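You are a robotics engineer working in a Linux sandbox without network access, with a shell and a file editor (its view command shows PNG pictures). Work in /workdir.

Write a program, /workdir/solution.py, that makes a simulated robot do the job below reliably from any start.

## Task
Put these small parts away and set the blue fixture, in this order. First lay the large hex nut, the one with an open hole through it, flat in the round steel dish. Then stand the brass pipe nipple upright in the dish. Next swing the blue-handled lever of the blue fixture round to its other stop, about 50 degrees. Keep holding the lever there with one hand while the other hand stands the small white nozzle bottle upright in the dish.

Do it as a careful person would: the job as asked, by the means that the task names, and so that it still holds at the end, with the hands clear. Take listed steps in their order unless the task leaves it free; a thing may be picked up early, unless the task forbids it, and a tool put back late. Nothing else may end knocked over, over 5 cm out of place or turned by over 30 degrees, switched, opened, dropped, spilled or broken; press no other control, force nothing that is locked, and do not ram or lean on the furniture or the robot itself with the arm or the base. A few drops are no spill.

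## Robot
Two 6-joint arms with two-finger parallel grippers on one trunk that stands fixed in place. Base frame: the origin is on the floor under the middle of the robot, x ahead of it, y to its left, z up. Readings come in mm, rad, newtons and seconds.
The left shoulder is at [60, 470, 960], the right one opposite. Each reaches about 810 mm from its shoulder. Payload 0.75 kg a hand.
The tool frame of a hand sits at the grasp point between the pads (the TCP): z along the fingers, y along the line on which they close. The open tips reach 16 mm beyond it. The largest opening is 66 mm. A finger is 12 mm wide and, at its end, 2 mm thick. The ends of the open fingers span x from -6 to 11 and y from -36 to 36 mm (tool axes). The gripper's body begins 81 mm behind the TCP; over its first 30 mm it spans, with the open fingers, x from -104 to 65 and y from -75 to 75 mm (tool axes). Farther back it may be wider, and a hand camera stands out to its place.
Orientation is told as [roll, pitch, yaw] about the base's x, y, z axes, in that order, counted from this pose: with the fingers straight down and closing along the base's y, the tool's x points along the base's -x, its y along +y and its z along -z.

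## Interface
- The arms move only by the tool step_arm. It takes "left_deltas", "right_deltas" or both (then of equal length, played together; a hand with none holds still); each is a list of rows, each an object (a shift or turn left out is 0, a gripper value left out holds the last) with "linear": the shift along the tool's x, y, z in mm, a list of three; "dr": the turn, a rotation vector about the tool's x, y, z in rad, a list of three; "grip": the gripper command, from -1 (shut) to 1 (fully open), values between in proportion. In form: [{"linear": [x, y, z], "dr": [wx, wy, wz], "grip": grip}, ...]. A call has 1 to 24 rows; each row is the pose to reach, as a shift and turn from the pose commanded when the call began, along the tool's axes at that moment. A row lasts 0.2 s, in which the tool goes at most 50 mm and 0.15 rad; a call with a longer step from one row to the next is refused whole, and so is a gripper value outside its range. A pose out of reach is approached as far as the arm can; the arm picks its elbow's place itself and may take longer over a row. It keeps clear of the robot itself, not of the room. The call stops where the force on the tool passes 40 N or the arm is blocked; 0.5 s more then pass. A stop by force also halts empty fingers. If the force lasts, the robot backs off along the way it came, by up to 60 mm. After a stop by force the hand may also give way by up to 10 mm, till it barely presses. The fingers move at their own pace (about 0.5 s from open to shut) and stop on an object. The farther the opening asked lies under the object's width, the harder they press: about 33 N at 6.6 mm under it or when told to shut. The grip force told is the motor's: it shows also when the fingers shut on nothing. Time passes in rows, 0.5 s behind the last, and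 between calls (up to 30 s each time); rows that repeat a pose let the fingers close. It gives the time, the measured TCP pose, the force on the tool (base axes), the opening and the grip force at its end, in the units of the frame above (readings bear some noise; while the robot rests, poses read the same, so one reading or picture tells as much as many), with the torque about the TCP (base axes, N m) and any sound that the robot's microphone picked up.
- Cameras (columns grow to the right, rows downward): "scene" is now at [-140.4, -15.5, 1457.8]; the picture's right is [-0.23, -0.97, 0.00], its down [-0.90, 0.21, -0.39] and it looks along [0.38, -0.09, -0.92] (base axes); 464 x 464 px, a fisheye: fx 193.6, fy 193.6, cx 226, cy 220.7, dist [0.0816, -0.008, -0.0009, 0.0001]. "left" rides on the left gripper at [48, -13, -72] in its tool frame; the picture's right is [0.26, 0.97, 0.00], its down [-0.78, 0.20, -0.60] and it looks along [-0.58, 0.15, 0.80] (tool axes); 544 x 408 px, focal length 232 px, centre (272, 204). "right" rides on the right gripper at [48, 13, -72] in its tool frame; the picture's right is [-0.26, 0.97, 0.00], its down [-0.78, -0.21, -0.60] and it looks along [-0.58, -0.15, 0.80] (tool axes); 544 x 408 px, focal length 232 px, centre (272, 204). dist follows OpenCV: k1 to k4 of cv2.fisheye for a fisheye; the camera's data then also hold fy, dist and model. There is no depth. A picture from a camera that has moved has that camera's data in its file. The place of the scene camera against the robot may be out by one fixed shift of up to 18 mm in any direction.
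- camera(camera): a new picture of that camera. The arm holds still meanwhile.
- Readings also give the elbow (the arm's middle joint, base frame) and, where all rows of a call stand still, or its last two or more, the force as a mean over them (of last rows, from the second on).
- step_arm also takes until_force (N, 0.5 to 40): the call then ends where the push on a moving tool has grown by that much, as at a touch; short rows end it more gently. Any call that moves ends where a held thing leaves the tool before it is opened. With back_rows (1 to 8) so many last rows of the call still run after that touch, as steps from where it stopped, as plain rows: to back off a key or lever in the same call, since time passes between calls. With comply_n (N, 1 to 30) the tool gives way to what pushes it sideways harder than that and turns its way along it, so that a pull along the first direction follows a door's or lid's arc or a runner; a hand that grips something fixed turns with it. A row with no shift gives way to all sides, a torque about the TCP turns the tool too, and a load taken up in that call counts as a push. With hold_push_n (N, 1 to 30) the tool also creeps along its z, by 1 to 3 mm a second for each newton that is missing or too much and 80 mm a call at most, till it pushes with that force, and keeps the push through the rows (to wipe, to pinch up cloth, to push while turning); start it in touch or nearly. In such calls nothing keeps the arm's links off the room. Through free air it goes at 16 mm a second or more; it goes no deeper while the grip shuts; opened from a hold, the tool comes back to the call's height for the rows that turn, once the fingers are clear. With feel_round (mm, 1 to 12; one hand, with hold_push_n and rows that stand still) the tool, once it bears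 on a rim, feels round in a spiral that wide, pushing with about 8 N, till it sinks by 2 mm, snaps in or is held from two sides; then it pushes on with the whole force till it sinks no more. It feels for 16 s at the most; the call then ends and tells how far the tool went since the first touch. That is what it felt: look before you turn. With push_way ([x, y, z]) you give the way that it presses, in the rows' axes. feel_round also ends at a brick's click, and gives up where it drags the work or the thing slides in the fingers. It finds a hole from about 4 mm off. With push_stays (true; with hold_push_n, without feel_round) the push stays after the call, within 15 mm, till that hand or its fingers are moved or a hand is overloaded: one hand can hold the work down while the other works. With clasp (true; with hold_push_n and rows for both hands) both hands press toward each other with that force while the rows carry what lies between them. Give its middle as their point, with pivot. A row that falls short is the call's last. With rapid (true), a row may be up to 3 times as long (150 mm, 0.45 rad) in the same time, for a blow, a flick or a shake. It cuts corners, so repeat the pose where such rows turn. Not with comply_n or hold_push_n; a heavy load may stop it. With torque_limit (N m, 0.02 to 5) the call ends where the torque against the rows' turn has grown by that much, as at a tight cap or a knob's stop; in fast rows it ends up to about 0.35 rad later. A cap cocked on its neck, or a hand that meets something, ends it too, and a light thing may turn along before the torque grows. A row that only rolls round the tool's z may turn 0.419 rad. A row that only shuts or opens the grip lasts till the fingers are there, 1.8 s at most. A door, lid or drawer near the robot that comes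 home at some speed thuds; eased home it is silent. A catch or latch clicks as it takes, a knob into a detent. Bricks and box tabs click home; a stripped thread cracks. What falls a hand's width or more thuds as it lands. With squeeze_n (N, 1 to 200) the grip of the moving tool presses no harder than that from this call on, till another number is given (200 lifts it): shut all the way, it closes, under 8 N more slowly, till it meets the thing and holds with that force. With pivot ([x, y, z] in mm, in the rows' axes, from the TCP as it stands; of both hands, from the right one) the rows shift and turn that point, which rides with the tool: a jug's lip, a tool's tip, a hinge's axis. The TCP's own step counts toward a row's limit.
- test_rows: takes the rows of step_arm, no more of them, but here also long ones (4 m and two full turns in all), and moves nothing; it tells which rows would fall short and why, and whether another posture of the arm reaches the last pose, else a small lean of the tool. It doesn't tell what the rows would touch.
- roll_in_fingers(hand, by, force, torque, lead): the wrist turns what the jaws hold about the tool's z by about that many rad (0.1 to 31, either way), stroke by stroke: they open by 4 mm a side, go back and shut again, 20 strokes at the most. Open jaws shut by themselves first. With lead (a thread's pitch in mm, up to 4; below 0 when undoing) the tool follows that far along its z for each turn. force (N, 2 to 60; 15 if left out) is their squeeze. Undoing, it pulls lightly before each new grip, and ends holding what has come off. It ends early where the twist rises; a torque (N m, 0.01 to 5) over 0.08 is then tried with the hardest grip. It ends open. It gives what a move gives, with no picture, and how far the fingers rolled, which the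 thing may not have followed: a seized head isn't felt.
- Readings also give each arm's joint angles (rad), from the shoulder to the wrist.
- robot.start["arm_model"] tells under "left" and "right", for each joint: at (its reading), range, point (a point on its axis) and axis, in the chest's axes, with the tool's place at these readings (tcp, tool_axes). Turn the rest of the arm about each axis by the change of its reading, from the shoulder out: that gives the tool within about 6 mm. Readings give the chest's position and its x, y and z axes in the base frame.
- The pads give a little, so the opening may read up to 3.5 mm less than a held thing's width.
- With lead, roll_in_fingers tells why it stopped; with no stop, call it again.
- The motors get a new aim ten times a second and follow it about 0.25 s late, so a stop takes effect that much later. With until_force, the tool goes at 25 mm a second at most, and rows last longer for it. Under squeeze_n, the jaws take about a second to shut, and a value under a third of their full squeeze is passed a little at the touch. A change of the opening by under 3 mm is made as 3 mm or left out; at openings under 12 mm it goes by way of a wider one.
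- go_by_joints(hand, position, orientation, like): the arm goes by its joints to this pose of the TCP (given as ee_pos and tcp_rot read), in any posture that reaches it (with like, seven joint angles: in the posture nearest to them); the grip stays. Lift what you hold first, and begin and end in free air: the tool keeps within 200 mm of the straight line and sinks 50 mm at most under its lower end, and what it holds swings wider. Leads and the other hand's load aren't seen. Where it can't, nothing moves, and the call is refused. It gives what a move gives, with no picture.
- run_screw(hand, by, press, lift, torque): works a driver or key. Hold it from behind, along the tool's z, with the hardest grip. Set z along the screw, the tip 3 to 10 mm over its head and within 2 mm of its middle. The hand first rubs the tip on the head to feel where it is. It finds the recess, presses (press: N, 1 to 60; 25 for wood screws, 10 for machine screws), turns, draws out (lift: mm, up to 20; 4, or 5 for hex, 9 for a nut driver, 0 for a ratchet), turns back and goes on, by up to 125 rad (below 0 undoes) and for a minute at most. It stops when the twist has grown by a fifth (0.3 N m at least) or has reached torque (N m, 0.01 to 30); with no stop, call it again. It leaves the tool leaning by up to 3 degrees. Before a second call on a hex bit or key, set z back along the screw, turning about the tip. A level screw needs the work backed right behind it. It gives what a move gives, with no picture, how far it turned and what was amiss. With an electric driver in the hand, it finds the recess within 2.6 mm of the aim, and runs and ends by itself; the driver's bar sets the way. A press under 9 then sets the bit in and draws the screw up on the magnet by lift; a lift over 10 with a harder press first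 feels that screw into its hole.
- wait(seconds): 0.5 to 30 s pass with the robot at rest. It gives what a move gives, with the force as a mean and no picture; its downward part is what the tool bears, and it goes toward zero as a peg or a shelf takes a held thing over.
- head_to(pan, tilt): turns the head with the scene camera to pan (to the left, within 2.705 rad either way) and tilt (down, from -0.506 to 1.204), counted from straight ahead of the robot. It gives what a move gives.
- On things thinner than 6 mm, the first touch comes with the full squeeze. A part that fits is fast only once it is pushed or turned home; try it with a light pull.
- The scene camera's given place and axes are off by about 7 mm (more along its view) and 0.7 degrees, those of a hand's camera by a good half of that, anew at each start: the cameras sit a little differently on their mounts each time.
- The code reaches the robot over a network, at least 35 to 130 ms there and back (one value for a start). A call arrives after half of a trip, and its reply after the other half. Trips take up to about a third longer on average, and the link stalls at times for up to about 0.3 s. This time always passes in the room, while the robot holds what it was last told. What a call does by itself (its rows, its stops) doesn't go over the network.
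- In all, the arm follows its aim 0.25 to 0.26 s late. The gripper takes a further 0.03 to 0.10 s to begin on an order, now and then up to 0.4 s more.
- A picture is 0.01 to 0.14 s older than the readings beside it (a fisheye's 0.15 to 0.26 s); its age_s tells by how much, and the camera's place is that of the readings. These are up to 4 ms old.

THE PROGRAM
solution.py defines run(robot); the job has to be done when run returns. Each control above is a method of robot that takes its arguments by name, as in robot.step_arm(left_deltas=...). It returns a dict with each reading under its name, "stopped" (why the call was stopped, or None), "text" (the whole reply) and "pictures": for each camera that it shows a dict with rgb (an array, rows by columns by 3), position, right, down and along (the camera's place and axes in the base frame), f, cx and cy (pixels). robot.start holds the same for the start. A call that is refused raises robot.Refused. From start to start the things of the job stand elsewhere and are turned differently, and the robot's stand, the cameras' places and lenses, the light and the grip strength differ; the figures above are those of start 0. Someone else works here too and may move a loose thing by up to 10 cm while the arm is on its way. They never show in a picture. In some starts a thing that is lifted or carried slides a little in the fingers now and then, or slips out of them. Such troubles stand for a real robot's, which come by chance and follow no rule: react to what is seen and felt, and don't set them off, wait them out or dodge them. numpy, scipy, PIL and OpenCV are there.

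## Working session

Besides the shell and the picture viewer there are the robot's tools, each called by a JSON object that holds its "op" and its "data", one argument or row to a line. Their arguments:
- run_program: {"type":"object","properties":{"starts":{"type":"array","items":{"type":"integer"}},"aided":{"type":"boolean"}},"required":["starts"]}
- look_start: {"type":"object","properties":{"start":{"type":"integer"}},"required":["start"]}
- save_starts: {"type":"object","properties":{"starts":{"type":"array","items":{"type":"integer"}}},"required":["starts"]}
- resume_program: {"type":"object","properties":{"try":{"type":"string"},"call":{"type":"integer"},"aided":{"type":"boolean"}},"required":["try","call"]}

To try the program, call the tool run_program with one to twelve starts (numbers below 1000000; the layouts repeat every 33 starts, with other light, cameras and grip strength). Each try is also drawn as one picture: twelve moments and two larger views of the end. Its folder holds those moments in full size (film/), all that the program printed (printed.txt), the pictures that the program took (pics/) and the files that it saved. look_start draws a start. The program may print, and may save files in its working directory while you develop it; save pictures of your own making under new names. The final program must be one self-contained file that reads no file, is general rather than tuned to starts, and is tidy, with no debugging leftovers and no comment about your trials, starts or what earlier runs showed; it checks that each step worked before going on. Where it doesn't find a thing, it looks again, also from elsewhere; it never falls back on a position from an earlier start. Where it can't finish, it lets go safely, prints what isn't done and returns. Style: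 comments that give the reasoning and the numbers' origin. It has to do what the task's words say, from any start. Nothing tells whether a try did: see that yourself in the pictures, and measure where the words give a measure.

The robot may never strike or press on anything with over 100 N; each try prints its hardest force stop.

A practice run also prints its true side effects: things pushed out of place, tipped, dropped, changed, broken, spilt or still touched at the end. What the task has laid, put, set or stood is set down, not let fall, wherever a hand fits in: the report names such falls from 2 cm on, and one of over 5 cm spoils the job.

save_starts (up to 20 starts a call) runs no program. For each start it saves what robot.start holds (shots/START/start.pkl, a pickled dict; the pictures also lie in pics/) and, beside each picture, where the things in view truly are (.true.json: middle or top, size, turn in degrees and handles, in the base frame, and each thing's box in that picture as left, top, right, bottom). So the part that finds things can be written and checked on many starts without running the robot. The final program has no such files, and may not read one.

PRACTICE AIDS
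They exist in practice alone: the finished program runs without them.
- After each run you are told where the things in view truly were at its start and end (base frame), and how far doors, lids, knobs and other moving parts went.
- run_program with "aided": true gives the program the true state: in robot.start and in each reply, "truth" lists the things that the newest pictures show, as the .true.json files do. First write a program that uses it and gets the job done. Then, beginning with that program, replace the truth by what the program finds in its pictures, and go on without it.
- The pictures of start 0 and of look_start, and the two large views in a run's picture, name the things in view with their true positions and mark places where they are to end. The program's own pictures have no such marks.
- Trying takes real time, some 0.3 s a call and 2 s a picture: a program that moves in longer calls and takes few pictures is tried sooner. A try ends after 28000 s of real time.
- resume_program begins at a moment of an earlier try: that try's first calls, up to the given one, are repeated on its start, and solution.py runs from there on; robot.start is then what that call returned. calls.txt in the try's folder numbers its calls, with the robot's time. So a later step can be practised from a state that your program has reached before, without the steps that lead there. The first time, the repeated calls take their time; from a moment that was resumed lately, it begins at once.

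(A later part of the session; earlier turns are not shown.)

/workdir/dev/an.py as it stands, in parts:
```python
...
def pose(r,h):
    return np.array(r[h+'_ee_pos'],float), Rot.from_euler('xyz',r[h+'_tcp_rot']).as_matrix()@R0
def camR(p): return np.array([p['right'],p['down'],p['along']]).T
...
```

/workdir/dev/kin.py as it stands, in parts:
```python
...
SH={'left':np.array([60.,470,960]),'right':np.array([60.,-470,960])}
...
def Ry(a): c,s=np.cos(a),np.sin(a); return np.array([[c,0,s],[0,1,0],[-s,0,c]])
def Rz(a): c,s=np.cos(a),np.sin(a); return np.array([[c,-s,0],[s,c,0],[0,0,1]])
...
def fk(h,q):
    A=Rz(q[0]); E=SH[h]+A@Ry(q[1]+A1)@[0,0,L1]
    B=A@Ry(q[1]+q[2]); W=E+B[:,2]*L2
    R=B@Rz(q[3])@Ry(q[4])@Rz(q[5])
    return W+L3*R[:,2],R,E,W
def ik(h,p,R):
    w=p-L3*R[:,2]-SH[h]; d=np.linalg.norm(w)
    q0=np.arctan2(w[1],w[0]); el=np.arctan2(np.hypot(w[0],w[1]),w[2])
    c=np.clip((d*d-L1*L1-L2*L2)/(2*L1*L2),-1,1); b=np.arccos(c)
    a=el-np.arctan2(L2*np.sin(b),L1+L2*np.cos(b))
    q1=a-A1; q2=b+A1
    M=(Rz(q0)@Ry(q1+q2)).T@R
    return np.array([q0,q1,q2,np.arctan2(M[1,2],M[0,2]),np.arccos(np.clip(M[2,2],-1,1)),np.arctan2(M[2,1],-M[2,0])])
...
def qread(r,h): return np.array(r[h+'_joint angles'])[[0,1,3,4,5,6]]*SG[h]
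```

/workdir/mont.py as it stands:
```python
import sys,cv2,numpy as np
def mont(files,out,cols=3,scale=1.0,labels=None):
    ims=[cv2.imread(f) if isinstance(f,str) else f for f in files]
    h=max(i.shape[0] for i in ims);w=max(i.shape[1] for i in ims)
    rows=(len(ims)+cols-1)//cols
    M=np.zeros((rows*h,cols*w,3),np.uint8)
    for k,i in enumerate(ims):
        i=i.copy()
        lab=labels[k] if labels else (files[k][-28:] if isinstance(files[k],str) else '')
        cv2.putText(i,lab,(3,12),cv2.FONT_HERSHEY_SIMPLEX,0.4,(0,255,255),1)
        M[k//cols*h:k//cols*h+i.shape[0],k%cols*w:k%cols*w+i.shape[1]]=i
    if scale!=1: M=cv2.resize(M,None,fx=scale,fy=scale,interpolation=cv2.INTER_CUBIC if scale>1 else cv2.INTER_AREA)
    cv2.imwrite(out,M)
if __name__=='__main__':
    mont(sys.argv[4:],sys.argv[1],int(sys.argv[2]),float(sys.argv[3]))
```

View /workdir/v/a.png

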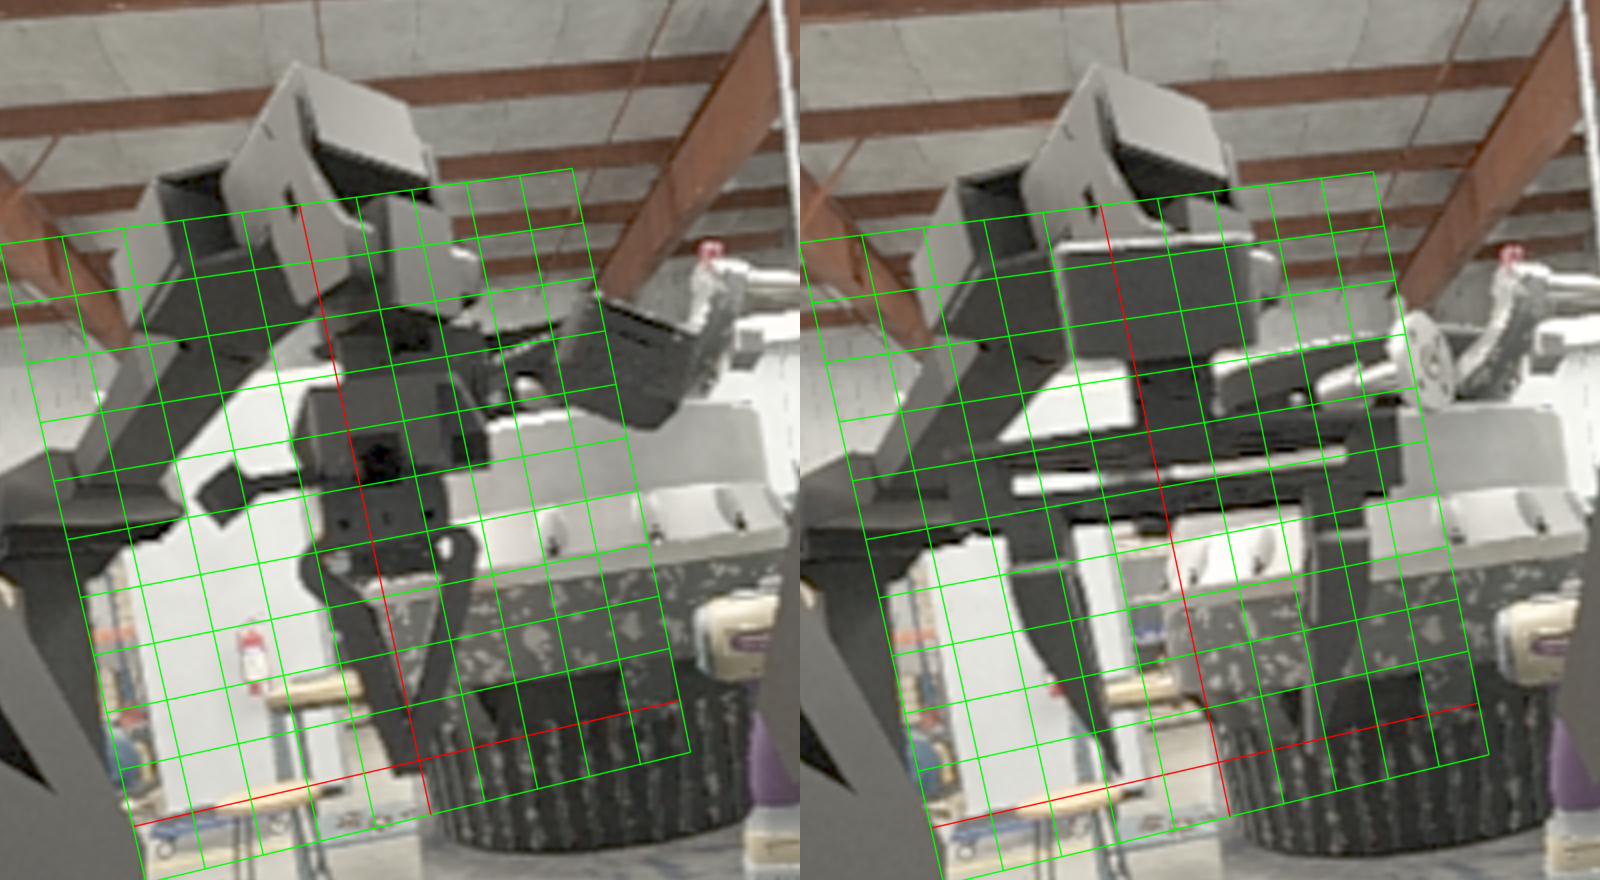

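```bash
cd /workdir; cat > dev/sfm.py <<'E'
from an import *
from kin import *
from scipy.optimize import least_squares
from scipy.sparse import lil_matrix
np.set_printoptions(precision=1,suppress=True,linewidth=200)
def plane(C,R,p,uv,z=880):
    d=np.c_[(uv-[p['cx'],p['cy']])/p['f'],np.ones(len(uv))]@R.T
    return C+d*((z-C[2])/d[:,2])[:,None]
def feats(p):
    C=p['position'];R=camR(p); s=1.5
    K=np.array([[p['f'],0,p['cx']],[0,p['f'],p['cy']],[0,0,1]])
    A=np.array([[1/s,0,250-C[0]],[0,1/s,-50-C[1]],[0,0,880-C[2]]])
    H=K@R.T@A
    g=cv2.cvtColor(p['rgb'],cv2.COLOR_RGB2GRAY).astype(np.float32)
    w=cv2.warpPerspective(g,H,(1100,1100),flags=cv2.INTER_CUBIC|cv2.WARP_INVERSE_MAP)
    m=np.ones(g.shape,np.uint8)
    cv2.fillPoly(m,[np.array([[0,140],[225,130],[225,175],[120,408],[0,408]]),np.array([[330,170],[380,165],[544,260],[544,408],[370,408]])],0)
    mw=cv2.warpPerspective(m,H,(1100,1100),flags=cv2.INTER_NEAREST|cv2.WARP_INVERSE_MAP)
    yy,xx=np.mgrid[:1100,:1100]; mw[np.hypot(xx/s+250-C[0],yy/s-50-C[1])>2.0*(C[2]-880)]=0
    mw=cv2.erode(mw,np.ones((15,15)))
    l=np.log(np.maximum(w,0)+10); l=cv2.GaussianBlur(l,(0,0),1.0)-cv2.GaussianBlur(l,(0,0),12)
    u=np.clip(128+l*500,0,255).astype(np.uint8)
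    k,d=cv2.SIFT_create(3000,contrastThreshold=0.015).detectAndCompute(u,mw)
    xy=np.array([x.pt for x in k]); uv=cv2.perspectiveTransform(xy[None],H)[0]
    return xy/s,uv,d
def solve(run):
    log=pickle.load(open(f'/workdir/runs/{run}/log.pkl','rb'))
    V=[]
    for i,(n,k,r,c) in enumerate(log):
        if 'left_ee_pos' in r: last=r
        if n=='camera' and 'left' in r['pictures']: V.append((i,r['pictures']['left'],last,r.get('truth')))
    F=[feats(v[1]) for v in V]; M=[]
    bf=cv2.BFMatcher()
    for a in range(len(V)):
        for b in range(a):
            if np.linalg.norm(V[a][1]['position']-V[b][1]['position'])>260: continue
            m=[x for x,y in bf.knnMatch(F[a][2],F[b][2],k=2) if x.distance<0.8*y.distance]
            ia=np.array([x.queryIdx for x in m],int); ib=np.array([x.trainIdx for x in m],int)
            ok=np.linalg.norm(F[a][0][ia]-F[b][0][ib],axis=1)<50; ia=ia[ok];ib=ib[ok]
            if len(ia)<15: continue
            H,inl=cv2.findHomography(F[a][0][ia],F[b][0][ib],cv2.RANSAC,0.8)
            if H is None or inl.sum()<15: continue
            j=np.flatnonzero(inl); j=np.random.permutation(j)[:40]
            M.append((a,b,F[a][1][ia[j]],F[b][1][ib[j]]))
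    print(len(M),'pairs',[sum(1 for m in M if a in m[:2]) for a in range(len(V))])
    def poses(x):
        x=x.reshape(-1,6)
        return [(v[1]['position']+t[:3],Rot.from_rotvec(t[3:]/1000).as_matrix()@camR(v[1])) for v,t in zip(V,x)]
    def res(x):
        P=poses(x); o=[]
        for a,b,ua,ub in M:
            X=plane(*P[a],V[a][1],ua); c=(X-P[b][0])@P[b][1]; p=V[b][1]
            o.append((c[:,:2]/c[:,2:]*p['f']+[p['cx'],p['cy']]-ub).ravel())
        o.append((x.reshape(-1,6)/[30,30,30,300,300,300]).ravel())
        return np.concatenate(o)
    s=least_squares(res,np.zeros(6*len(V)),loss='soft_l1',f_scale=0.5,max_nfev=25)
    print('rms',np.median(abs(s.fun)))
    pickle.dump((V,poses(s.x)),open(f'/workdir/dev/sfm_{run}.pkl','wb'))
if __name__=='__main__':
    for run in sys.argv[1:]: solve(run)
E
cd dev; time python3 sfm.py 004_start0 004_start11 004_start22
```

```text
240 pairs [17, 20, 22, 23, 23, 20, 19, 20, 21, 20, 21, 21, 19, 23, 20, 15, 11, 10, 1, 12, 22, 23, 23, 11, 0, 19, 24]
rms 0.1061177581045456
244 pairs [17, 20, 22, 23, 22, 21, 20, 20, 21, 22, 21, 22, 20, 23, 21, 16, 14, 10, 1, 12, 22, 23, 23, 10, 0, 19, 23]
rms 0.08828406603973349
90 pairs [10, 10, 11, 13, 12, 8, 6, 1, 4, 5, 2, 6, 4, 10, 6, 4, 2, 3, 0, 5, 10, 7, 17, 7, 0, 8, 9]
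rms 0.17073755596803153
real	1m21.744s
user	1m51.625s
sys	0m2.109s
```

```bash
cd /workdir; cat > dev/a4.py <<'E'
from an import *
from kin import *
np.set_printoptions(precision=1,suppress=True,linewidth=200)
for run in ['004_start0','004_start11']:
    V,P=pickle.load(open(f'sfm_{run}.pkl','rb'))
    print(run)
    for (i,p,r,t),(C,R) in zip(V,P):
        tp,tR=pose(r,'left'); dR=R@camR(p).T
        tcp=C+dR@(tp-p['position']); q=qread(r,'left')
        w=Rot.from_matrix(dR).as_rotvec()*57.3
        A=Rz(q[0])
        print(i,'q',np.round(q*57.3),'rot arm',A.T@w,'tool',tR.T@w,'tcp err arm',A.T@(tcp-tp))
E
cd dev; python3 a4.py
```

```text
004_start0
7 q [-38. -14.  98.  -0.  97.  -0.] rot arm [-3.5 -1.  -0.6] tool [ 3.5 -1.   0.7] tcp err arm [ 2.4 -5.6  0.2]
9 q [-30.  -6.  92.  -0.  93.   0.] rot arm [-3.5 -1.  -0.5] tool [ 3.5 -1.   0.5] tcp err arm [ 2.4 -5.8  0.4]
11 q [-21.   4.  85.  -1.  91.   1.] rot arm [-3.6 -1.  -0.3] tool [ 3.6 -1.   0.3] tcp err arm [ 2.8 -6.8  0.9]
13 q [-21.  18.  71.  -1.  91.   0.] rot arm [-3.6 -1.  -0.3] tool [ 3.6 -1.   0.3] tcp err arm [ 2.1 -5.9  1.3]
15 q [-32.  20.  67.  -1.  92.   1.] rot arm [-3.5 -1.  -0.4] tool [ 3.5 -1.   0.4] tcp err arm [ 0.8 -4.4  0.9]
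17 q [-45.  20.  67.  -0.  95.   0.] rot arm [-3.5 -1.  -0.5] tool [ 3.4 -1.   0.6] tcp err arm [-0.5 -3.2  0.8]
19 q [-45.  20.  76.  -0.  86.   0.] rot arm [-3.4 -1.   0.1] tool [ 3.4 -1.  -0. ] tcp err arm [-0.5 -2.9  1.7]
21 q [-45.  20.  76.  -0.  85. -45.] rot arm [-3.4 -1.   0.1] tool [ 3.1  1.7 -0.1] tcp err arm [ 3.6 -5.3  1.5]
23 q [-33.  11.  89.  -1.  81. -45.] rot arm [-3.4 -1.   0.4] tool [ 3.2  1.7 -0.3] tcp err arm [ 6.  -7.4  1.9]
25 q [-33.  10.  89.  -1.  81.  46.] rot arm [-3.5 -1.   0.3] tool [ 1.7 -3.2 -0.3] tcp err arm [ 0.3 -0.4  1.1]
27 q [-25.  10.  91.  -1.  81.  86.] rot arm [-3.6 -1.   0.3] tool [-0.7 -3.6 -0.3] tcp err arm [3.2 2.4 0.7]
29 q [-25.   9.  91.  -1.  81.   1.] rot arm [-3.5 -1.   0.4] tool [ 3.5 -1.1 -0.3] tcp err arm [ 2.3 -5.9  1.6]
31 q [-25.  -7. 115.  -1.  44.   1.] rot arm [-3.  -1.   0.9] tool [ 2.2 -1.  -2.2] tcp err arm [ 1.1 -2.7  0.1]
33 q [-20.   8.  96.  -1.  47.   1.] rot arm [-3.1 -1.   0.7] tool [ 2.4 -1.1 -2.1] tcp err arm [ 0.3 -3.4  0.2]
35 q [-20.  24.  75.  -1.  63.   1.] rot arm [-3.3 -1.   0.4] tool [ 3.1 -1.1 -1.3] tcp err arm [ 0.2 -4.3  1.2]
37 q [-19.  35.  59.  -1.  69.   1.] rot arm [-3.5 -1.  -0. ] tool [ 3.4 -1.  -1. ] tcp err arm [-0.2 -4.2  1.6]
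39 q [-19.  27.  80.  -1.  41.   1.] rot arm [-3.  -1.1  1. ] tool [ 2.  -1.1 -2.4] tcp err arm [-0.4 -1.8  1. ]
41 q [-17.  32.  70.  -1.  33.   1.] rot arm [-2.9 -0.9  0.7] tool [ 1.6 -0.9 -2.6] tcp err arm [-1.3  0.1 -0.2]
43 q [-14.  41.  63.  -1.  20.   1.] rot arm [-3.4  0.6  0.9] tool [ 1.2  0.6 -3.3] tcp err arm [0.2 3.6 0.7]
45 q [-20.  33.  66.  -2.  43.   1.] rot arm [-3.  -1.1  0.5] tool [ 2.1 -1.1 -2.3] tcp err arm [-1.2 -1.3  0.6]
47 q [-31.  29.  65.  16.  83.  -7.] rot arm [-3.5 -0.8 -0.3] tool [ 3.6 -0.5 -0.1] tcp err arm [-0.1 -5.7 -2.9]
49 q [-19.  28.  64. -17.  84.   7.] rot arm [-3.6 -1.2  0.2] tool [ 3.4 -1.6 -0.1] tcp err arm [ 1.8 -3.3  5.3]
51 q [-38.   1.  94.  -1.  64.   1.] rot arm [-3.2 -1.1  0.1] tool [ 2.9 -1.1 -1.2] tcp err arm [-0.7 -2.9 -0.3]
53 q [-55.   6.  84.  -0.  55.   0.] rot arm [-2.9 -1.  -0.2] tool [ 2.5 -1.  -1.5] tcp err arm [-4.4  0.3 -1.8]
55 q [-62.  11.  85.  -0.  32.   0.] rot arm [ 0.  0. -0.] tool [-0.  0.  0.] tcp err arm [-0. -0.  0.]
57 q [-42.  -6.  90.  -1.  96.  -0.] rot arm [-3.5 -1.  -0.6] tool [ 3.5 -1.   0.6] tcp err arm [ 1.4 -4.7 -0. ]
94 q [-26.  15.  83.  -1.  82.   0.] rot arm [-3.5 -1.   0.3] tool [ 3.5 -1.  -0.3] tcp err arm [ 2.  -5.6  1.6]
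004_start11
7 q [-38. -14.  98.  -1.  97.  -0.] rot arm [3.3 1.4 0.8] tool [-3.3  1.4 -0.8] tcp err arm [-3.2  4.6  1.9]
9 q [-30.  -6.  92.  -1.  93.   1.] rot arm [3.3 1.3 0.6] tool [-3.2  1.3 -0.6] tcp err arm [-3.2  4.6  1.9]
11 q [-21.   4.  85.  -1.  91.   1.] rot arm [3.3 1.3 0.5] tool [-3.2  1.3 -0.5] tcp err arm [-3.3  4.6  1.8]
13 q [-21.  18.  72.  -1.  90.   1.] rot arm [3.2 1.3 0.5] tool [-3.2  1.3 -0.5] tcp err arm [-2.5  4.6  1.3]
15 q [-32.  20.  68.  -1.  92.   0.] rot arm [3.3 1.3 0.6] tool [-3.3  1.3 -0.6] tcp err arm [-1.7  4.7  0.7]
17 q [-45.  20.  66.  -1.  95.   0.] rot arm [3.3 1.4 0.6] tool [-3.3  1.4 -0.7] tcp err arm [-0.9  5.   0.5]
19 q [-45.  20.  75.  -1.  86.   0.] rot arm [3.2 1.4 0.2] tool [-3.2  1.4 -0.3] tcp err arm [-1.3  5.3 -0.2]
21 q [-45.  20.  75.  -0.  86. -45.] rot arm [3.2 1.4 0.2] tool [-3.2 -1.3 -0.3] tcp err arm [ 1.3  2.5 -0.5]
23 q [-33.  11.  89.  -0.  81. -45.] rot arm [3.2 1.3 0. ] tool [-3.2 -1.3 -0.1] tcp err arm [-0.   1.7  0.1]
25 q [-33.  11.  89.  -1.  81.  46.] rot arm [ 3.2  1.2 -0.1] tool [-1.4  3.2  0. ] tcp err arm [-1.8  9.1  0.6]
27 q [-25.  10.  91.  -1.  81.  86.] rot arm [ 3.2  1.1 -0.1] tool [0.9 3.3 0. ] tcp err arm [ 0.7 10.9  0.7]
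29 q [-25.   9.  91.  -1.  81.   1.] rot arm [ 3.2  1.3 -0.1] tool [-3.2  1.3 -0. ] tcp err arm [-2.9  4.8  1. ]
31 q [-25.  -7. 115.  -1.  45.   1.] rot arm [ 2.9  1.3 -0.5] tool [-2.3  1.3  1.7] tcp err arm [-2.8  2.  -3.6]
33 q [-20.   8.  96.  -1.  47.   1.] rot arm [ 2.9  1.2 -0.3] tool [-2.4  1.2  1.6] tcp err arm [-2.2  2.  -3.7]
35 q [-20.  24.  76.  -1.  63.   1.] rot arm [3.  1.2 0. ] tool [-2.9  1.2  0.9] tcp err arm [-1.8  3.6 -2.2]
37 q [-19.  35.  58.  -1.  70.   0.] rot arm [3.1 1.2 0.3] tool [-3.1  1.2  0.6] tcp err arm [-1.3  3.8 -2.2]
39 q [-19.  27.  80.  -1.  41.   1.] rot arm [ 2.9  1.2 -0.4] tool [-2.3  1.2  1.8] tcp err arm [-0.7  1.1 -4.7]
41 q [-17.  32.  70.  -1.  33.   1.] rot arm [ 2.8  1.1 -0.3] tool [-1.8  1.1  2.2] tcp err arm [ 0.8 -0.3 -5.8]
43 q [-14.  40.  64.  -1.  20.   1.] rot arm [12.6  4.5 -4.7] tool [-3.2  4.5 13. ] tcp err arm [ -3.8 -15.5  -3.8]
45 q [-20.  32.  66.  -1.  43.   0.] rot arm [ 2.9  1.2 -0.1] tool [-2.2  1.2  1.9] tcp err arm [ 0.7  1.2 -5.1]
47 q [-32.  30.  64.  16.  84.  -7.] rot arm [3.2 1.1 0.6] tool [-3.3  0.8 -0.1] tcp err arm [-0.7  4.2  2.2]
49 q [-19.  29.  64. -17.  84.   7.] rot arm [3.2 1.3 0. ] tool [-3.1  1.6 -0.3] tcp err arm [-2.   4.4 -2.7]
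51 q [-38.   1.  94.  -1.  64.   1.] rot arm [3.1 1.3 0.2] tool [-2.9  1.3  0.9] tcp err arm [-1.4  3.8 -3. ]
53 q [-55.   6.  84.  -0.  55.  -0.] rot arm [3.1 1.5 0.4] tool [-2.8  1.5  1.4] tcp err arm [ 1.3  3.6 -5.9]
55 q [-62.  12.  85.   0.  32.  -0.] rot arm [ 0. -0.  0.] tool [-0. -0.  0.] tcp err arm [-0. -0.  0.]
57 q [-43.  -5.  89.  -1.  96.   0.] rot arm [3.2 1.3 0.8] tool [-3.2  1.4 -0.8] tcp err arm [-2.3  5.1  1.6]
94 q [-26.  15.  83.  -1.  82.  -0.] rot arm [3.2 1.3 0.1] tool [-3.2  1.3 -0.1] tcp err arm [-2.7  4.7  0.6]
```

```bash
cd /workdir; cat > dev/a5.py <<'E'
from an import *
from kin import *
from scipy.optimize import least_squares
np.set_printoptions(precision=2,suppress=True,linewidth=200)
for run in ['004_start0','004_start11','004_start22']:
    V,P=pickle.load(open(f'sfm_{run}.pkl','rb'))
    D=[(v,pp) for v,pp in zip(V,P) if v[0] not in (43,55)]
    T=[]
    for (i,p,r,t),_ in D:
        tp,tR=pose(r,'left'); T.append((tR.T@(p['position']-tp),tR.T@camR(p)))
    c0=np.mean([t[0] for t in T],0); Rc=Rot.from_matrix([t[1] for t in T]).mean().as_matrix()
    print('cam in tool',c0,np.std([t[0] for t in T],0))
    for mode in ['camrep','joints','tcp']:
      def res(x,full=False):
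        o=[]
        for (i,p,r,t),(C,R) in D:
            if mode=='joints': q=qread(r,'left')
            elif mode=='tcp': q=ik('left',*pose(r,'left'))
            else:
                tR=camR(p)@Rc.T; q=ik('left',p['position']-tR@c0,tR)
            tp,tR,E,W=fk('left',q)
            rW=np.hypot(*(W-SH['left'])[:2]); rE=np.hypot(*(E-SH['left'])[:2])*np.sign(q[1]+A1)
            dq=x[:6]/57.3+np.array([0,x[16]*rW/500,x[17]*(rW-rE)/300,0,0,0])/57.3
            tp,tR,_,_=fk('left',q+dq)
            Cm=tp+tR@(c0+x[6:9]); Rm=tR@Rot.from_rotvec(x[9:12]/57.3).as_matrix()@Rc
            G=Rz(x[14]/57.3); O=np.array([450,280,880]); Cg=O+(1+x[15]/100)*G@(C-O)+[x[12],x[13],0]
            o.append(np.r_[(Cm-Cg)/0.3,Rot.from_matrix(Rm@(G@R).T).as_rotvec()*57.3/0.05])
        if full: return np.array(o)*[.3,.3,.3,.05,.05,.05]
        return np.r_[np.ravel(o),x/np.r_[[3]*6,[4]*3,[.5]*3,10,10,2,5,1,1]]
      s=least_squares(res,np.zeros(18),loss='soft_l1')
      x=s.x; print(run,mode,'dq',x[:6],'cam',x[6:9],x[9:12],'gauge',x[12:16],'flex',x[16:]); print('   res',1.48*np.median(abs(res(x,True)),0))
E
cd dev; python3 a5.py
```

```text
cam in tool [ 48.21 -13.12 -73.23] [0.51 0.43 0.35]
004_start0 camrep dq [ 0.96  0.15 -0.43 -3.52 -1.09  0.75] cam [ 5.56 -3.86 -3.85] [ 0.04 -0.05  0.05] gauge [-4.39 -0.91  0.45  1.14] flex [-0.17  0.61]
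   res [0.12 0.24 0.23 0.07 0.06 0.03]
004_start0 joints dq [ 0.81 -0.05 -0.7  -3.44 -1.    0.7 ] cam [ 5.56 -3.44 -3.16] [ 0.1  -0.16  0.04] gauge [-5.19 -1.16  0.3   0.96] flex [-0.05  0.99]
   res [0.31 0.39 0.42 0.11 0.06 0.06]
004_start0 tcp dq [ 0.88 -0.06 -1.47 -3.48 -1.    0.76] cam [ 5.57 -3.39 -3.02] [ 0.06 -0.11  0.04] gauge [-4.92 -0.8   0.36  0.89] flex [-0.05  1.74]
   res [0.34 0.34 0.18 0.08 0.08 0.1 ]
cam in tool [ 48.04 -12.39 -73.55] [0.48 0.26 0.22]
004_start11 camrep dq [-0.4   0.36 -1.71  3.14  0.82 -0.5 ] cam [ 4.21 -1.34 -0.22] [-0.11  0.06 -0.01] gauge [-4.71  4.41 -0.36 -1.27] flex [-0.27  2.  ]
   res [0.17 0.16 0.35 0.04 0.03 0.05]
004_start11 joints dq [-0.23  0.24 -1.44  3.11  0.86 -0.57] cam [ 4.58 -1.45  0.47] [-0.13 -0.01 -0.01] gauge [-5.09  5.61 -0.17 -1.45] flex [-0.25  1.81]
   res [0.24 0.35 0.4  0.04 0.08 0.08]
004_start11 tcp dq [-0.24  0.34 -1.79  3.1   0.89 -0.54] cam [ 4.28 -1.74  0.29] [-0.16  0.06 -0.  ] gauge [-4.68  5.   -0.16 -1.4 ] flex [-0.27  2.05]
   res [0.36 0.27 0.46 0.06 0.07 0.05]
cam in tool [ 47.64 -13.12 -73.3 ] [0.5  0.38 0.39]
004_start22 camrep dq [-1.01  0.73 -2.56  4.53  1.03 -0.11] cam [-2.36 -3.49  3.2 ] [-0.31 -0.31  0.04] gauge [ 1.42 -1.15 -0.85 -1.33] flex [-0.34  2.02]
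   res [0.49 1.06 1.39 0.17 0.1  0.13]
004_start22 joints dq [-0.58  0.91 -2.21  4.52  1.14 -0.17] cam [-1.22 -3.92  4.17] [-0.32 -0.34  0.04] gauge [ 1.7   1.81 -0.41 -1.53] flex [-0.55  1.54]
   res [0.75 1.13 1.21 0.19 0.1  0.15]
004_start22 tcp dq [-0.55  0.94 -2.6   4.62  1.13 -0.18] cam [-1.79 -3.53  4.12] [-0.23 -0.24  0.04] gauge [ 2.92  2.17 -0.32 -1.54] flex [-0.53  1.85]
   res [0.71 1.22 0.94 0.2  0.13 0.15]
```

```bash
cd /workdir; cat >> dev/kin.py <<'E'
def jac(h,q):
    p,R,E,W=fk(h,q); A=Rz(q[0]); B=A@Ry(q[1]+q[2]); Cc=B@Rz(q[3])
    ax=[np.array([0,0,1.]),A[:,1],A[:,1],B[:,2],Cc[:,1],R[:,2]]; pt=[SH[h],SH[h],E,W,W,W]
    return np.array([np.r_[np.cross(a,p-o),a] for a,o in zip(ax,pt)]).T
E
cat > dev/a6.py <<'E'
from an import *
from kin import *
from scipy.optimize import least_squares
np.set_printoptions(precision=2,suppress=True,linewidth=200)
import matplotlib
E
cat > dev/a6.py <<'E'
from an import *
from kin import *
from scipy.optimize import least_squares
np.set_printoptions(precision=2,suppress=True,linewidth=200)
h='left'
for run in ['004_start0','004_start11','004_start22']:
    log=pickle.load(open(f'/workdir/runs/{run}/log.pkl','rb'))
    p0,Rs=pose(log[0][2],h)
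    D=[]
    for i,(n,k,r,c) in enumerate(log):
        if n=='step_arm' and 'left_deltas' in k:
            q=qread(r,h); J=jac(h,q); tau=J.T@np.r_[np.array(r[h+'_force'])/1000,r[h+'_torque']]
            D.append((c[h],q,tau))
    def res(x,full=False):
        G=Rot.from_rotvec(x[3:6]/1000).as_matrix(); o=[]
        for (p,R),q,tau in D:
            qc=ik(h,p0+x[:3]+G@(p-p0),G@R)
            o.append((qc-q)*1000+tau*1000/x[6:12]-x[12:18]*1)
        if full: return np.array(o)
        return np.r_[np.ravel(o),x[12:18]*0.5]
    s=least_squares(res,np.r_[np.zeros(6),43,265,227,10,37,10,np.zeros(6)],loss='soft_l1'); x=s.x
    print(run,'start off',x[:6],'kp',x[6:12],'bias',x[12:],'res',res(x,True).std(0), 'start rot',log[0][2]['left_tcp_rot'])
    G=Rot.from_rotvec(x[3:6]/1000).as_matrix()
    QC=np.array([ik(h,p0+x[:3]+G@(p-p0),G@R) for (p,R),_,_ in D]); Q=np.array([d[1] for d in D]); U=(QC-Q)*1000; dq=np.diff(Q,axis=0)
    for j in range(6):
        up=dq[:,j]>0.03; dn=dq[:,j]<-0.03
        print('  j',j,'up',np.round(U[1:][up,j]).astype(int),'down',np.round(U[1:][dn,j]).astype(int))
E
cd dev; python3 a6.py
```

```text
004_start0 start off [ -0.52   1.82   6.07 -15.36  -5.82   0.52] kp [1.96e+02 4.95e+02 5.78e+02 8.03e+03 7.89e+08 1.23e+01] bias [ 0.   -7.28 -2.96 -1.11 -3.1  -2.41] res [ 2.99 16.92  4.32  3.06  6.02  3.75] start rot [0.009, 0.007, -0.002]
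  j 0 up [ 9  9  2  3  5 -1 -2  3  3  5  6] down [-8 -3 -4 -8 -7 -4 -3 -3]
  j 1 up [ 9 11  5  3  8  8  3  1 -8 10  5  9] down [-26 -32 -27 -44 -50 -39 -31 -22  -2]
  j 2 up [11  5  5  8 11  8  5 -2] down [-13 -16 -15  -6 -17 -15 -14 -13   2 -14 -12 -16]
  j 3 up [ 5 10] down [-11]
  j 4 up [ 1 -3  3 -1 -4 10  7  8] down [-12 -10  -4  -9  -7 -14 -20 -12 -23 -10 -12 -12  -8]
  j 5 up [10  7 10  7  8] down [ -6 -14 -11  -9  -9]
004_start11 start off [ -0.79   1.11   7.15 -18.08  -6.29   1.55] kp [1.43e+02 3.06e+03 5.13e+02 1.86e+03 7.54e+08 1.42e+01] bias [-0.   -7.1  -5.37 -1.48 -1.2  -1.74] res [ 2.85 16.72  4.35  2.26  6.79  3.36] start rot [0.011, 0.005, 0.0]
  j 0 up [ 6  6  4  3  1 -3  1  4  2  8  5] down [-7 -5 -1 -5 -4 -5 -2 -2]
  j 1 up [10  6  6  0  1  6 -4 -1 -1  3  4  3] down [-23 -35 -33 -44 -46 -45 -31 -30  -2]
  j 2 up [ 5 15  2 12 13  3  2  6] down [-19 -19 -22 -16 -13 -25  -9 -17 -16  -7 -17 -14 -20]
  j 3 up [8 4] down [-9]
  j 4 up [-6 -2 11 -7  2  4  6  8] down [ -5  -4  -3 -17  -3 -18 -21  -8 -11  -8 -10 -15  -5]
  j 5 up [8 3 4 5 0] down [-14  -9  -9  -8  -8]
004_start22 start off [ -1.11   1.44   3.05 -18.19 -12.88   2.88] kp [3.21e+02 3.92e+02 6.61e+02 2.28e+08 7.56e+08 1.81e+01] bias [  0.   -19.47  13.1    2.41 -21.63  -3.97] res [ 3.3  15.49  5.64  3.36  6.28  4.56] start rot [0.007, 0.003, 0.0]
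  j 0 up [16  4  1  4  3  6  1  5  2  3] down [-2  0 -2 -4 -1 -8 -5 -1 -7]
  j 1 up [  4   2   2   5   0 -12  -3  -7  -6   1 -10] down [-23 -41 -42 -28 -53 -52 -45 -36 -27  -4]
  j 2 up [21  8 16 22 14 23 19 18] down [ 3  6  2 -8 -5 13 -4  2  9  4  8]
  j 3 up [ 2 10] down [-12]
  j 4 up [-12  -8 -24 -19 -15  -5 -16] down [-29 -28 -29 -25 -24 -29 -35 -27 -29 -27 -29 -33 -19]
  j 5 up [15  5  3  7  5] down [-11 -10  -4 -13  -7]
```

```bash
cd /workdir; cat > dev/a7.py <<'E'
from an import *
from kin import *
np.set_printoptions(precision=2,suppress=True,linewidth=200)
h='left'
log=pickle.load(open(f'/workdir/runs/004_start0/log.pkl','rb'))
for i,(n,k,r,c) in enumerate(log):
    if n=='step_arm' and 'left_deltas' in k and (i%2==0):
        q=qread(r,h); J=jac(h,q); tau=J.T@np.r_[np.array(r[h+'_force'])/1000,r[h+'_torque']]
        print(i,np.round(1000*(q-ik(h,*c[h]))).astype(int),tau,r[h+'_torque'])
E
cd dev; python3 a7.py
```

```text
6 [ 0 13 -8 -7  7 -2] [-0.52  0.06 -4.05 -0.32 -2.27 -0.03] [0.27, 0.2, 0.03]
8 [ -1 -20  16  -7   6   7] [-0.24  1.06  4.41 -0.04  2.64  0.07] [0.2, 0.24, -0.07]
10 [  6 -20  18 -14   0  10] [-0.33  1.3   5.14 -0.03  3.27  0.01] [0.2, 0.25, -0.01]
12 [ 10 -14  17 -16  -2   7] [-0.21  1.33  5.16  0.11  3.41  0.06] [0.08, -0.18, -0.06]
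14 [ 13 -14   7 -12   1   9] [-0.03  1.82  5.82  0.08  3.81  0.05] [-0.07, -0.19, -0.05]
16 [ 7 24  8 -7 -4  5] [ 0.2   3.42  2.    0.05 -0.46  0.06] [-0.28, -0.19, -0.06]
18 [ 3 21 -4 -5  6  5] [ 0.23 -0.31 -5.24  0.09 -3.82  0.02] [0.18, 0.19, -0.02]
20 [ 3 17  5 -7  1  9] [ 0.2   2.1   1.17  0.04 -0.4   0.02] [-0.26, -0.17, -0.02]
22 [  2  21  -4 -10   3   6] [ 0.17 -0.19 -5.22 -0.01 -3.46 -0.  ] [0.1, 0.28, 0.0]
24 [ 5 16  1 -9 -1 -1] [-0.    1.36 -0.08 -0.03 -1.05 -0.04] [-0.18, -0.28, 0.04]
26 [  1  25  -4 -10  -1  -3] [ 0.26  0.25 -4.47  0.01 -3.32 -0.06] [-0.03, 0.06, 0.06]
28 [  6  18   3 -14  -1  21] [-0.48  1.97  0.15 -0.09 -1.17  0.07] [-0.03, -0.3, -0.07]
30 [  6  19  -7 -21   9  17] [ 0.01  0.43 -3.84 -0.01 -2.3   0.01] [0.13, 0.23, 0.0]
32 [  7 -16  19 -24  -1  19] [0.   1.08 4.77 0.02 2.7  0.01] [-0.06, -0.08, -0.02]
34 [  7 -16  16 -17  -6  12] [ 0.11  1.56  5.27  0.01  3.36 -0.  ] [-0.13, -0.14, -0.02]
36 [  3 -11  14 -17  -1  10] [-0.51  2.01  5.9  -0.09  4.3   0.01] [-0.03, -0.22, 0.01]
38 [  3  37 -11 -23  17  12] [-0.29  0.66 -4.79  0.   -3.26  0.06] [0.17, 0.2, -0.01]
40 [  5  -8  13 -24   9  17] [-0.3   0.06  4.32  0.03  3.08  0.05] [0.14, 0.32, -0.04]
42 [ -1   1  -3 -23  21  10] [-0.4   0.09  4.33 -0.04  2.8  -0.02] [0.08, 0.31, 0.04]
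44 [  8  41  -8 -28   1  17] [ 0.19  2.29 -1.81  0.02 -2.18 -0.01] [-0.09, -0.23, 0.01]
46 [ 12  29  13 -15 -14  13] [ 0.23  3.61  1.93 -0.36 -0.33  0.03] [-0.2, -0.13, -0.1]
48 [ 2 16  5 -2  2 -1] [-0.79  1.37  1.2   0.02  0.15 -0.04] [0.02, -0.31, 0.13]
50 [ 13  19  -3 -21   6  16] [ 0.4  -0.34 -4.78  0.04 -3.01 -0.04] [0.12, 0.27, 0.01]
52 [  6 -23  15  -3   8   2] [0.27 1.86 5.34 0.16 3.35 0.02] [0.31, 0.12, 0.03]
54 [  4 -18   4  -2   8   5] [ 0.46 -2.39 -1.01  0.07  0.05  0.  ] [0.22, 0.14, -0.03]
56 [  2   9   5  -9 -11   0] [-0.12 -0.03 -4.34 -0.21 -3.15 -0.07] [-0.2, -0.11, 0.07]
58 [ -1 -18  14 -10   5  12] [-0.07  1.18  5.06 -0.07  3.44  0.03] [0.05, 0.29, -0.03]
60 [  1 -14  -5 -10   5   7] [-0.37 -2.2  -1.8  -0.19  0.04 -0.  ] [0.14, 0.31, 0.0]
62 [  3 -12   2 -10  -4   7] [-0.24  0.06  2.48 -0.1   1.62 -0.01] [-0.13, -0.28, 0.01]
64 [  3  -7  12 -10  -4   7] [ 0.12  2.1   5.    0.03  2.45 -0.03] [-0.18, -0.28, 0.03]
66 [  4  -5  16 -10  -7   7] [-0.46  1.83  4.26 -0.19  2.   -0.03] [-0.15, -0.34, 0.03]
68 [  4  -3  18 -10  -9   7] [-0.23  1.85  4.48 -0.08  2.19 -0.04] [-0.13, -0.32, 0.04]
70 [  6  -5  -2 -10   2   7] [-0.38 -1.33 -2.1  -0.21 -0.69 -0.03] [0.12, 0.27, 0.03]
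72 [  6  -7  -6 -10   3   7] [-0.1  -2.43 -2.84 -0.09 -0.67 -0.04] [0.13, 0.28, 0.04]
74 [  4 -10  -3 -10   1   7] [ 0.17 -2.5  -2.23  0.05 -0.15 -0.02] [0.14, 0.29, 0.02]
76 [  2 -13  13 -10  -6   4] [-0.25  1.77  5.77 -0.1   3.26 -0.01] [-0.14, -0.27, 0.01]
78 [  2 -13  12 -10  -5   4] [-0.05  1.44  5.32  0.03  3.15 -0.04] [-0.08, -0.28, 0.04]
80 [  7   6   1 -10  -1  10] [ 0.35 -1.34 -3.64  0.13 -1.84 -0.01] [0.14, 0.31, 0.01]
82 [  8  24  -3 -10  -1  14] [ 0.03 -0.51 -5.16  0.03 -3.4   0.05] [0.16, 0.3, -0.05]
84 [  3  28  -2 -10  -2   7] [-0.48 -0.36 -5.1  -0.22 -3.56 -0.  ] [0.08, 0.11, 0.0]
86 [  1  28  -2 -10   1   5] [ 0.02  0.39 -4.83 -0.02 -3.58 -0.04] [0.16, 0.29, 0.04]
88 [  8  21   7 -10  -3  12] [ 0.61  0.99 -2.73  0.33 -2.36  0.04] [0.14, 0.22, -0.04]
90 [  7  12   8 -10  -3  13] [0.53 2.94 3.67 0.29 0.98 0.05] [-0.14, -0.28, -0.05]
92 [  7   3  12 -10  -7  11] [0.31 2.32 3.71 0.13 1.34 0.01] [-0.18, -0.27, -0.01]
98 [  4 -11   5  -2   2  -6] [-0.29 -0.15  1.39 -0.1   1.15 -0.07] [-0.08, -0.13, 0.07]
```

```bash
cd /workdir; cat > dev/a8.py <<'E'
from an import *
ims=[]
for s,h in [(0,'left'),(0,'right'),(2,'left'),(3,'left'),(22,'left'),(22,'right')]:
    p=pickle.load(open(f'/workdir/shots/{s}/start.pkl','rb'))['pictures'][h]
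    im=(255*(p['rgb'][...,::-1]/255.)**0.6).astype(np.uint8)
    ims.append(cv2.resize(im[115:245,150:420],None,fx=3,fy=3,interpolation=cv2.INTER_CUBIC))
mont(ims,'/workdir/v/a.png',2)
for s in range(33):
    d=pickle.load(open(f'/workdir/shots/{s}/start.pkl','rb'))
    print(s,[(d['pictures'][h]['f'],d['pictures'][h]['cx'],d['pictures'][h]['cy'],d[h+'_width']) for h in ('left','right')],end='; ') if s<8 else 0
E
cd dev; python3 a8.py
```

```text
0 [(231.6, 272.0, 204.0, 66.1), (231.6, 272.0, 204.0, 66.1)]; 1 [(231.6, 272.0, 204.0, 66.1), (231.6, 272.0, 204.0, 66.1)]; 2 [(231.6, 272.0, 204.0, 66.0), (231.6, 272.0, 204.0, 66.0)]; 3 [(231.6, 272.0, 204.0, 66.0), (231.6, 272.0, 204.0, 66.0)]; 4 [(231.6, 272.0, 204.0, 66.1), (231.6, 272.0, 204.0, 66.1)]; 5 [(231.6, 272.0, 204.0, 66.1), (231.6, 272.0, 204.0, 66.1)]; 6 [(231.6, 272.0, 204.0, 65.9), (231.6, 272.0, 204.0, 65.9)]; 7 [(231.6, 272.0, 204.0, 66.1), (231.6, 272.0, 204.0, 66.1)]; 
```

View /workdir/v/a.png

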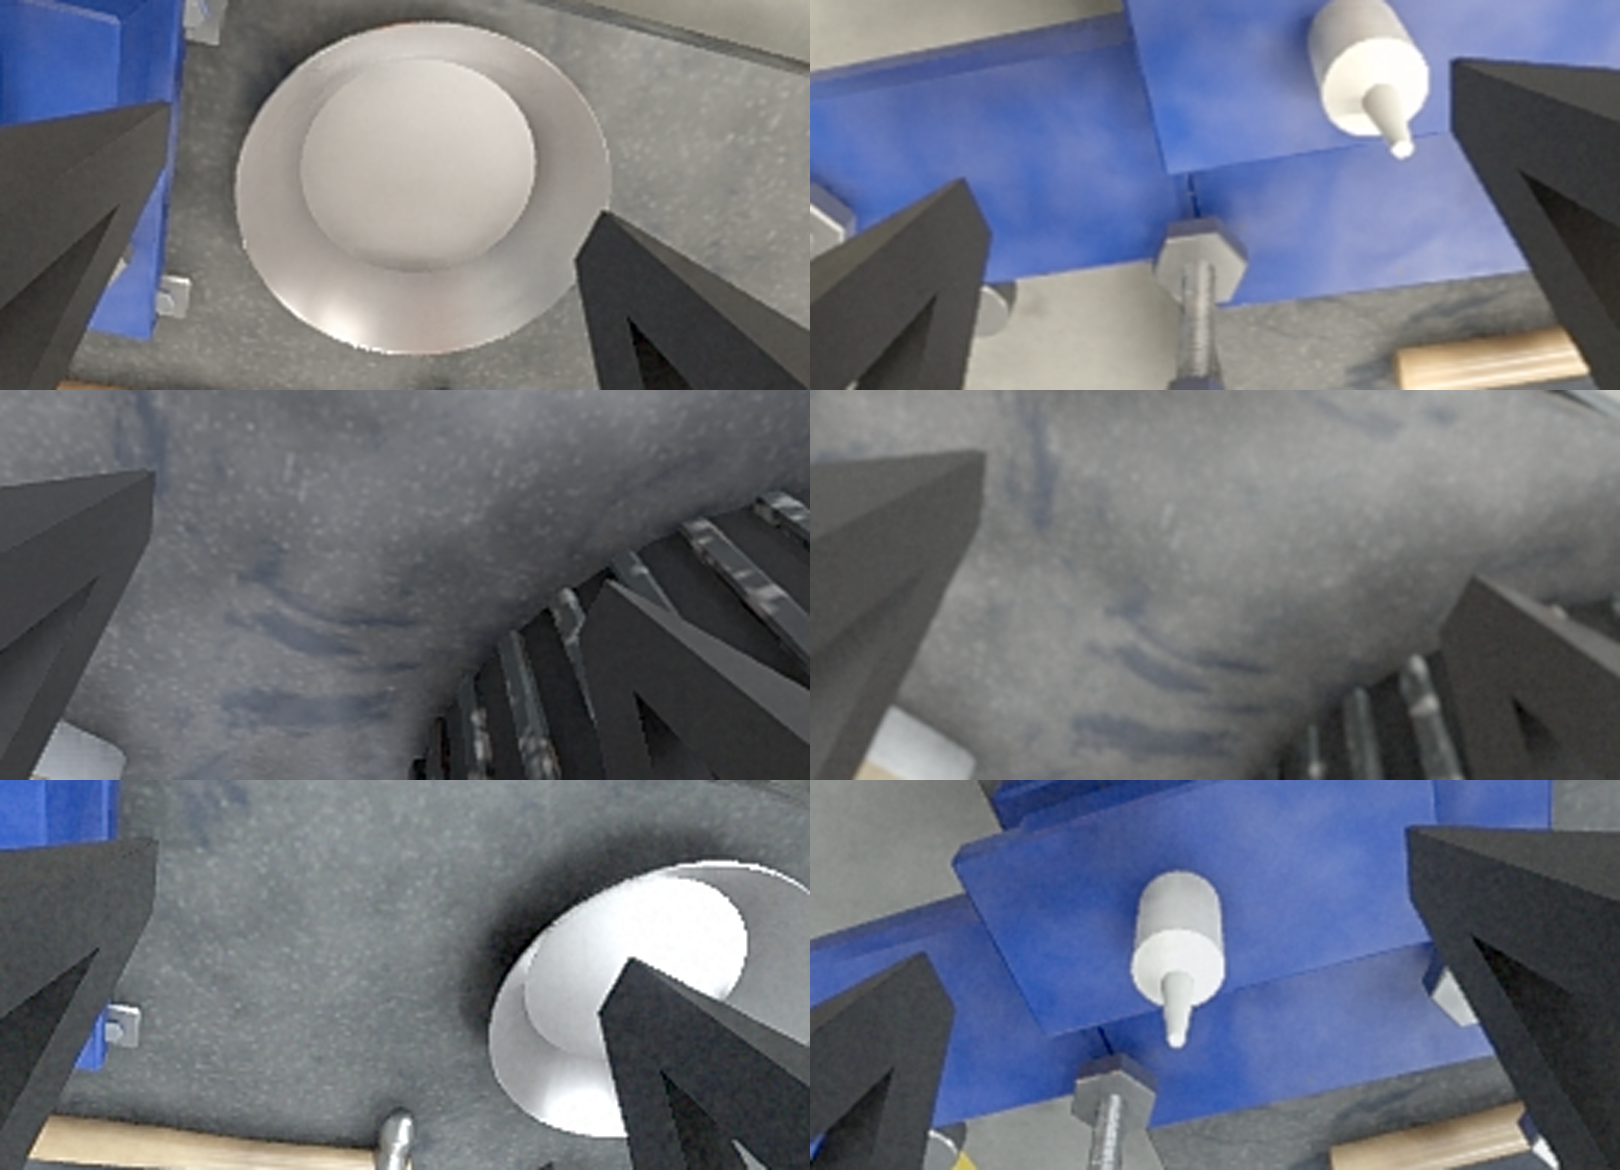

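```bash
cd /workdir; cat > dev/fing.py <<'E'
from an import *
from scipy.optimize import least_squares
from scipy.ndimage import map_coordinates
np.set_printoptions(precision=2,suppress=True,linewidth=200)
D=[]
for s in range(33):
    d=pickle.load(open(f'/workdir/shots/{s}/start.pkl','rb'))
    for h in ('left','right'):
        p=d['pictures'][h]; tp,tR=pose(d,h)
        g=np.log(p['rgb'].astype(np.float32).max(2)+8)
        D.append(dict(s=s,h=h,c=tR.T@(p['position']-tp),R=tR.T@camR(p),g=cv2.GaussianBlur(g,(0,0),0.8),rgb=p['rgb']))
for h in ('left','right'):
    cs=np.array([d['c'] for d in D if d['h']==h]); Rm=Rot.from_matrix([d['R'] for d in D if d['h']==h]); print(h,cs.mean(0),cs.std(0),np.round(Rm.mean().as_matrix().T,4).tolist(),(Rm*Rm.mean().inv()).as_rotvec().std(0)*57.3)
    for d in D:
        if d['h']==h: d['c']=cs.mean(0); d['R']=Rm.mean().as_matrix()
def pr(d,X,t):
    c=(X-d['c']-t[:3])@(Rot.from_rotvec(t[3:]/57.3).as_matrix()@d['R']); return c[...,:2]/c[...,2:]*231.6+[272,204]
d=D[0]; t0=np.array([4,-2,-2,0,0,0.])
def bp(uv,y):
    r=d['R']@np.r_[(np.array(uv)-[272,204])/231.6,1]; o=d['c']+t0[:3]; return o+r*(y-o[1])/r[1]
print(bp((206,148.3),-33),bp((205,168.3),-33),bp((168.3,244.3),-33),bp((351.7,185.3),33),bp((342.3,201.7),33),bp((349.3,244.3),33),bp((419,231.7),43),bp((150,157.3),-43))
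E
cd dev; python3 fing.py
```

```text
left [ 48.22 -12.84 -73.43] [0.75 0.44 0.73] [[0.256, 0.9667, -0.0003], [-0.7758, 0.2052, -0.5966], [-0.5767, 0.153, 0.8025]] [0.05 0.06 0.05]
right [ 48.22  12.8  -72.18] [0.48 0.47 0.15] [[-0.256, 0.9667, -0.0003], [-0.7758, -0.2056, -0.5965], [-0.5767, -0.1525, 0.8026]] [0.07 0.07 0.06]
[  3.29 -33.    24.53] [ -8.7  -33.    27.17] [ -9.24 -33.   -23.45] [ 8.77 33.   11.32] [-0.68 33.   11.6 ] [ -6.38  33.   -10.07] [ 15.15  43.   -21.99] [ 12.91 -43.   -10.07]
```

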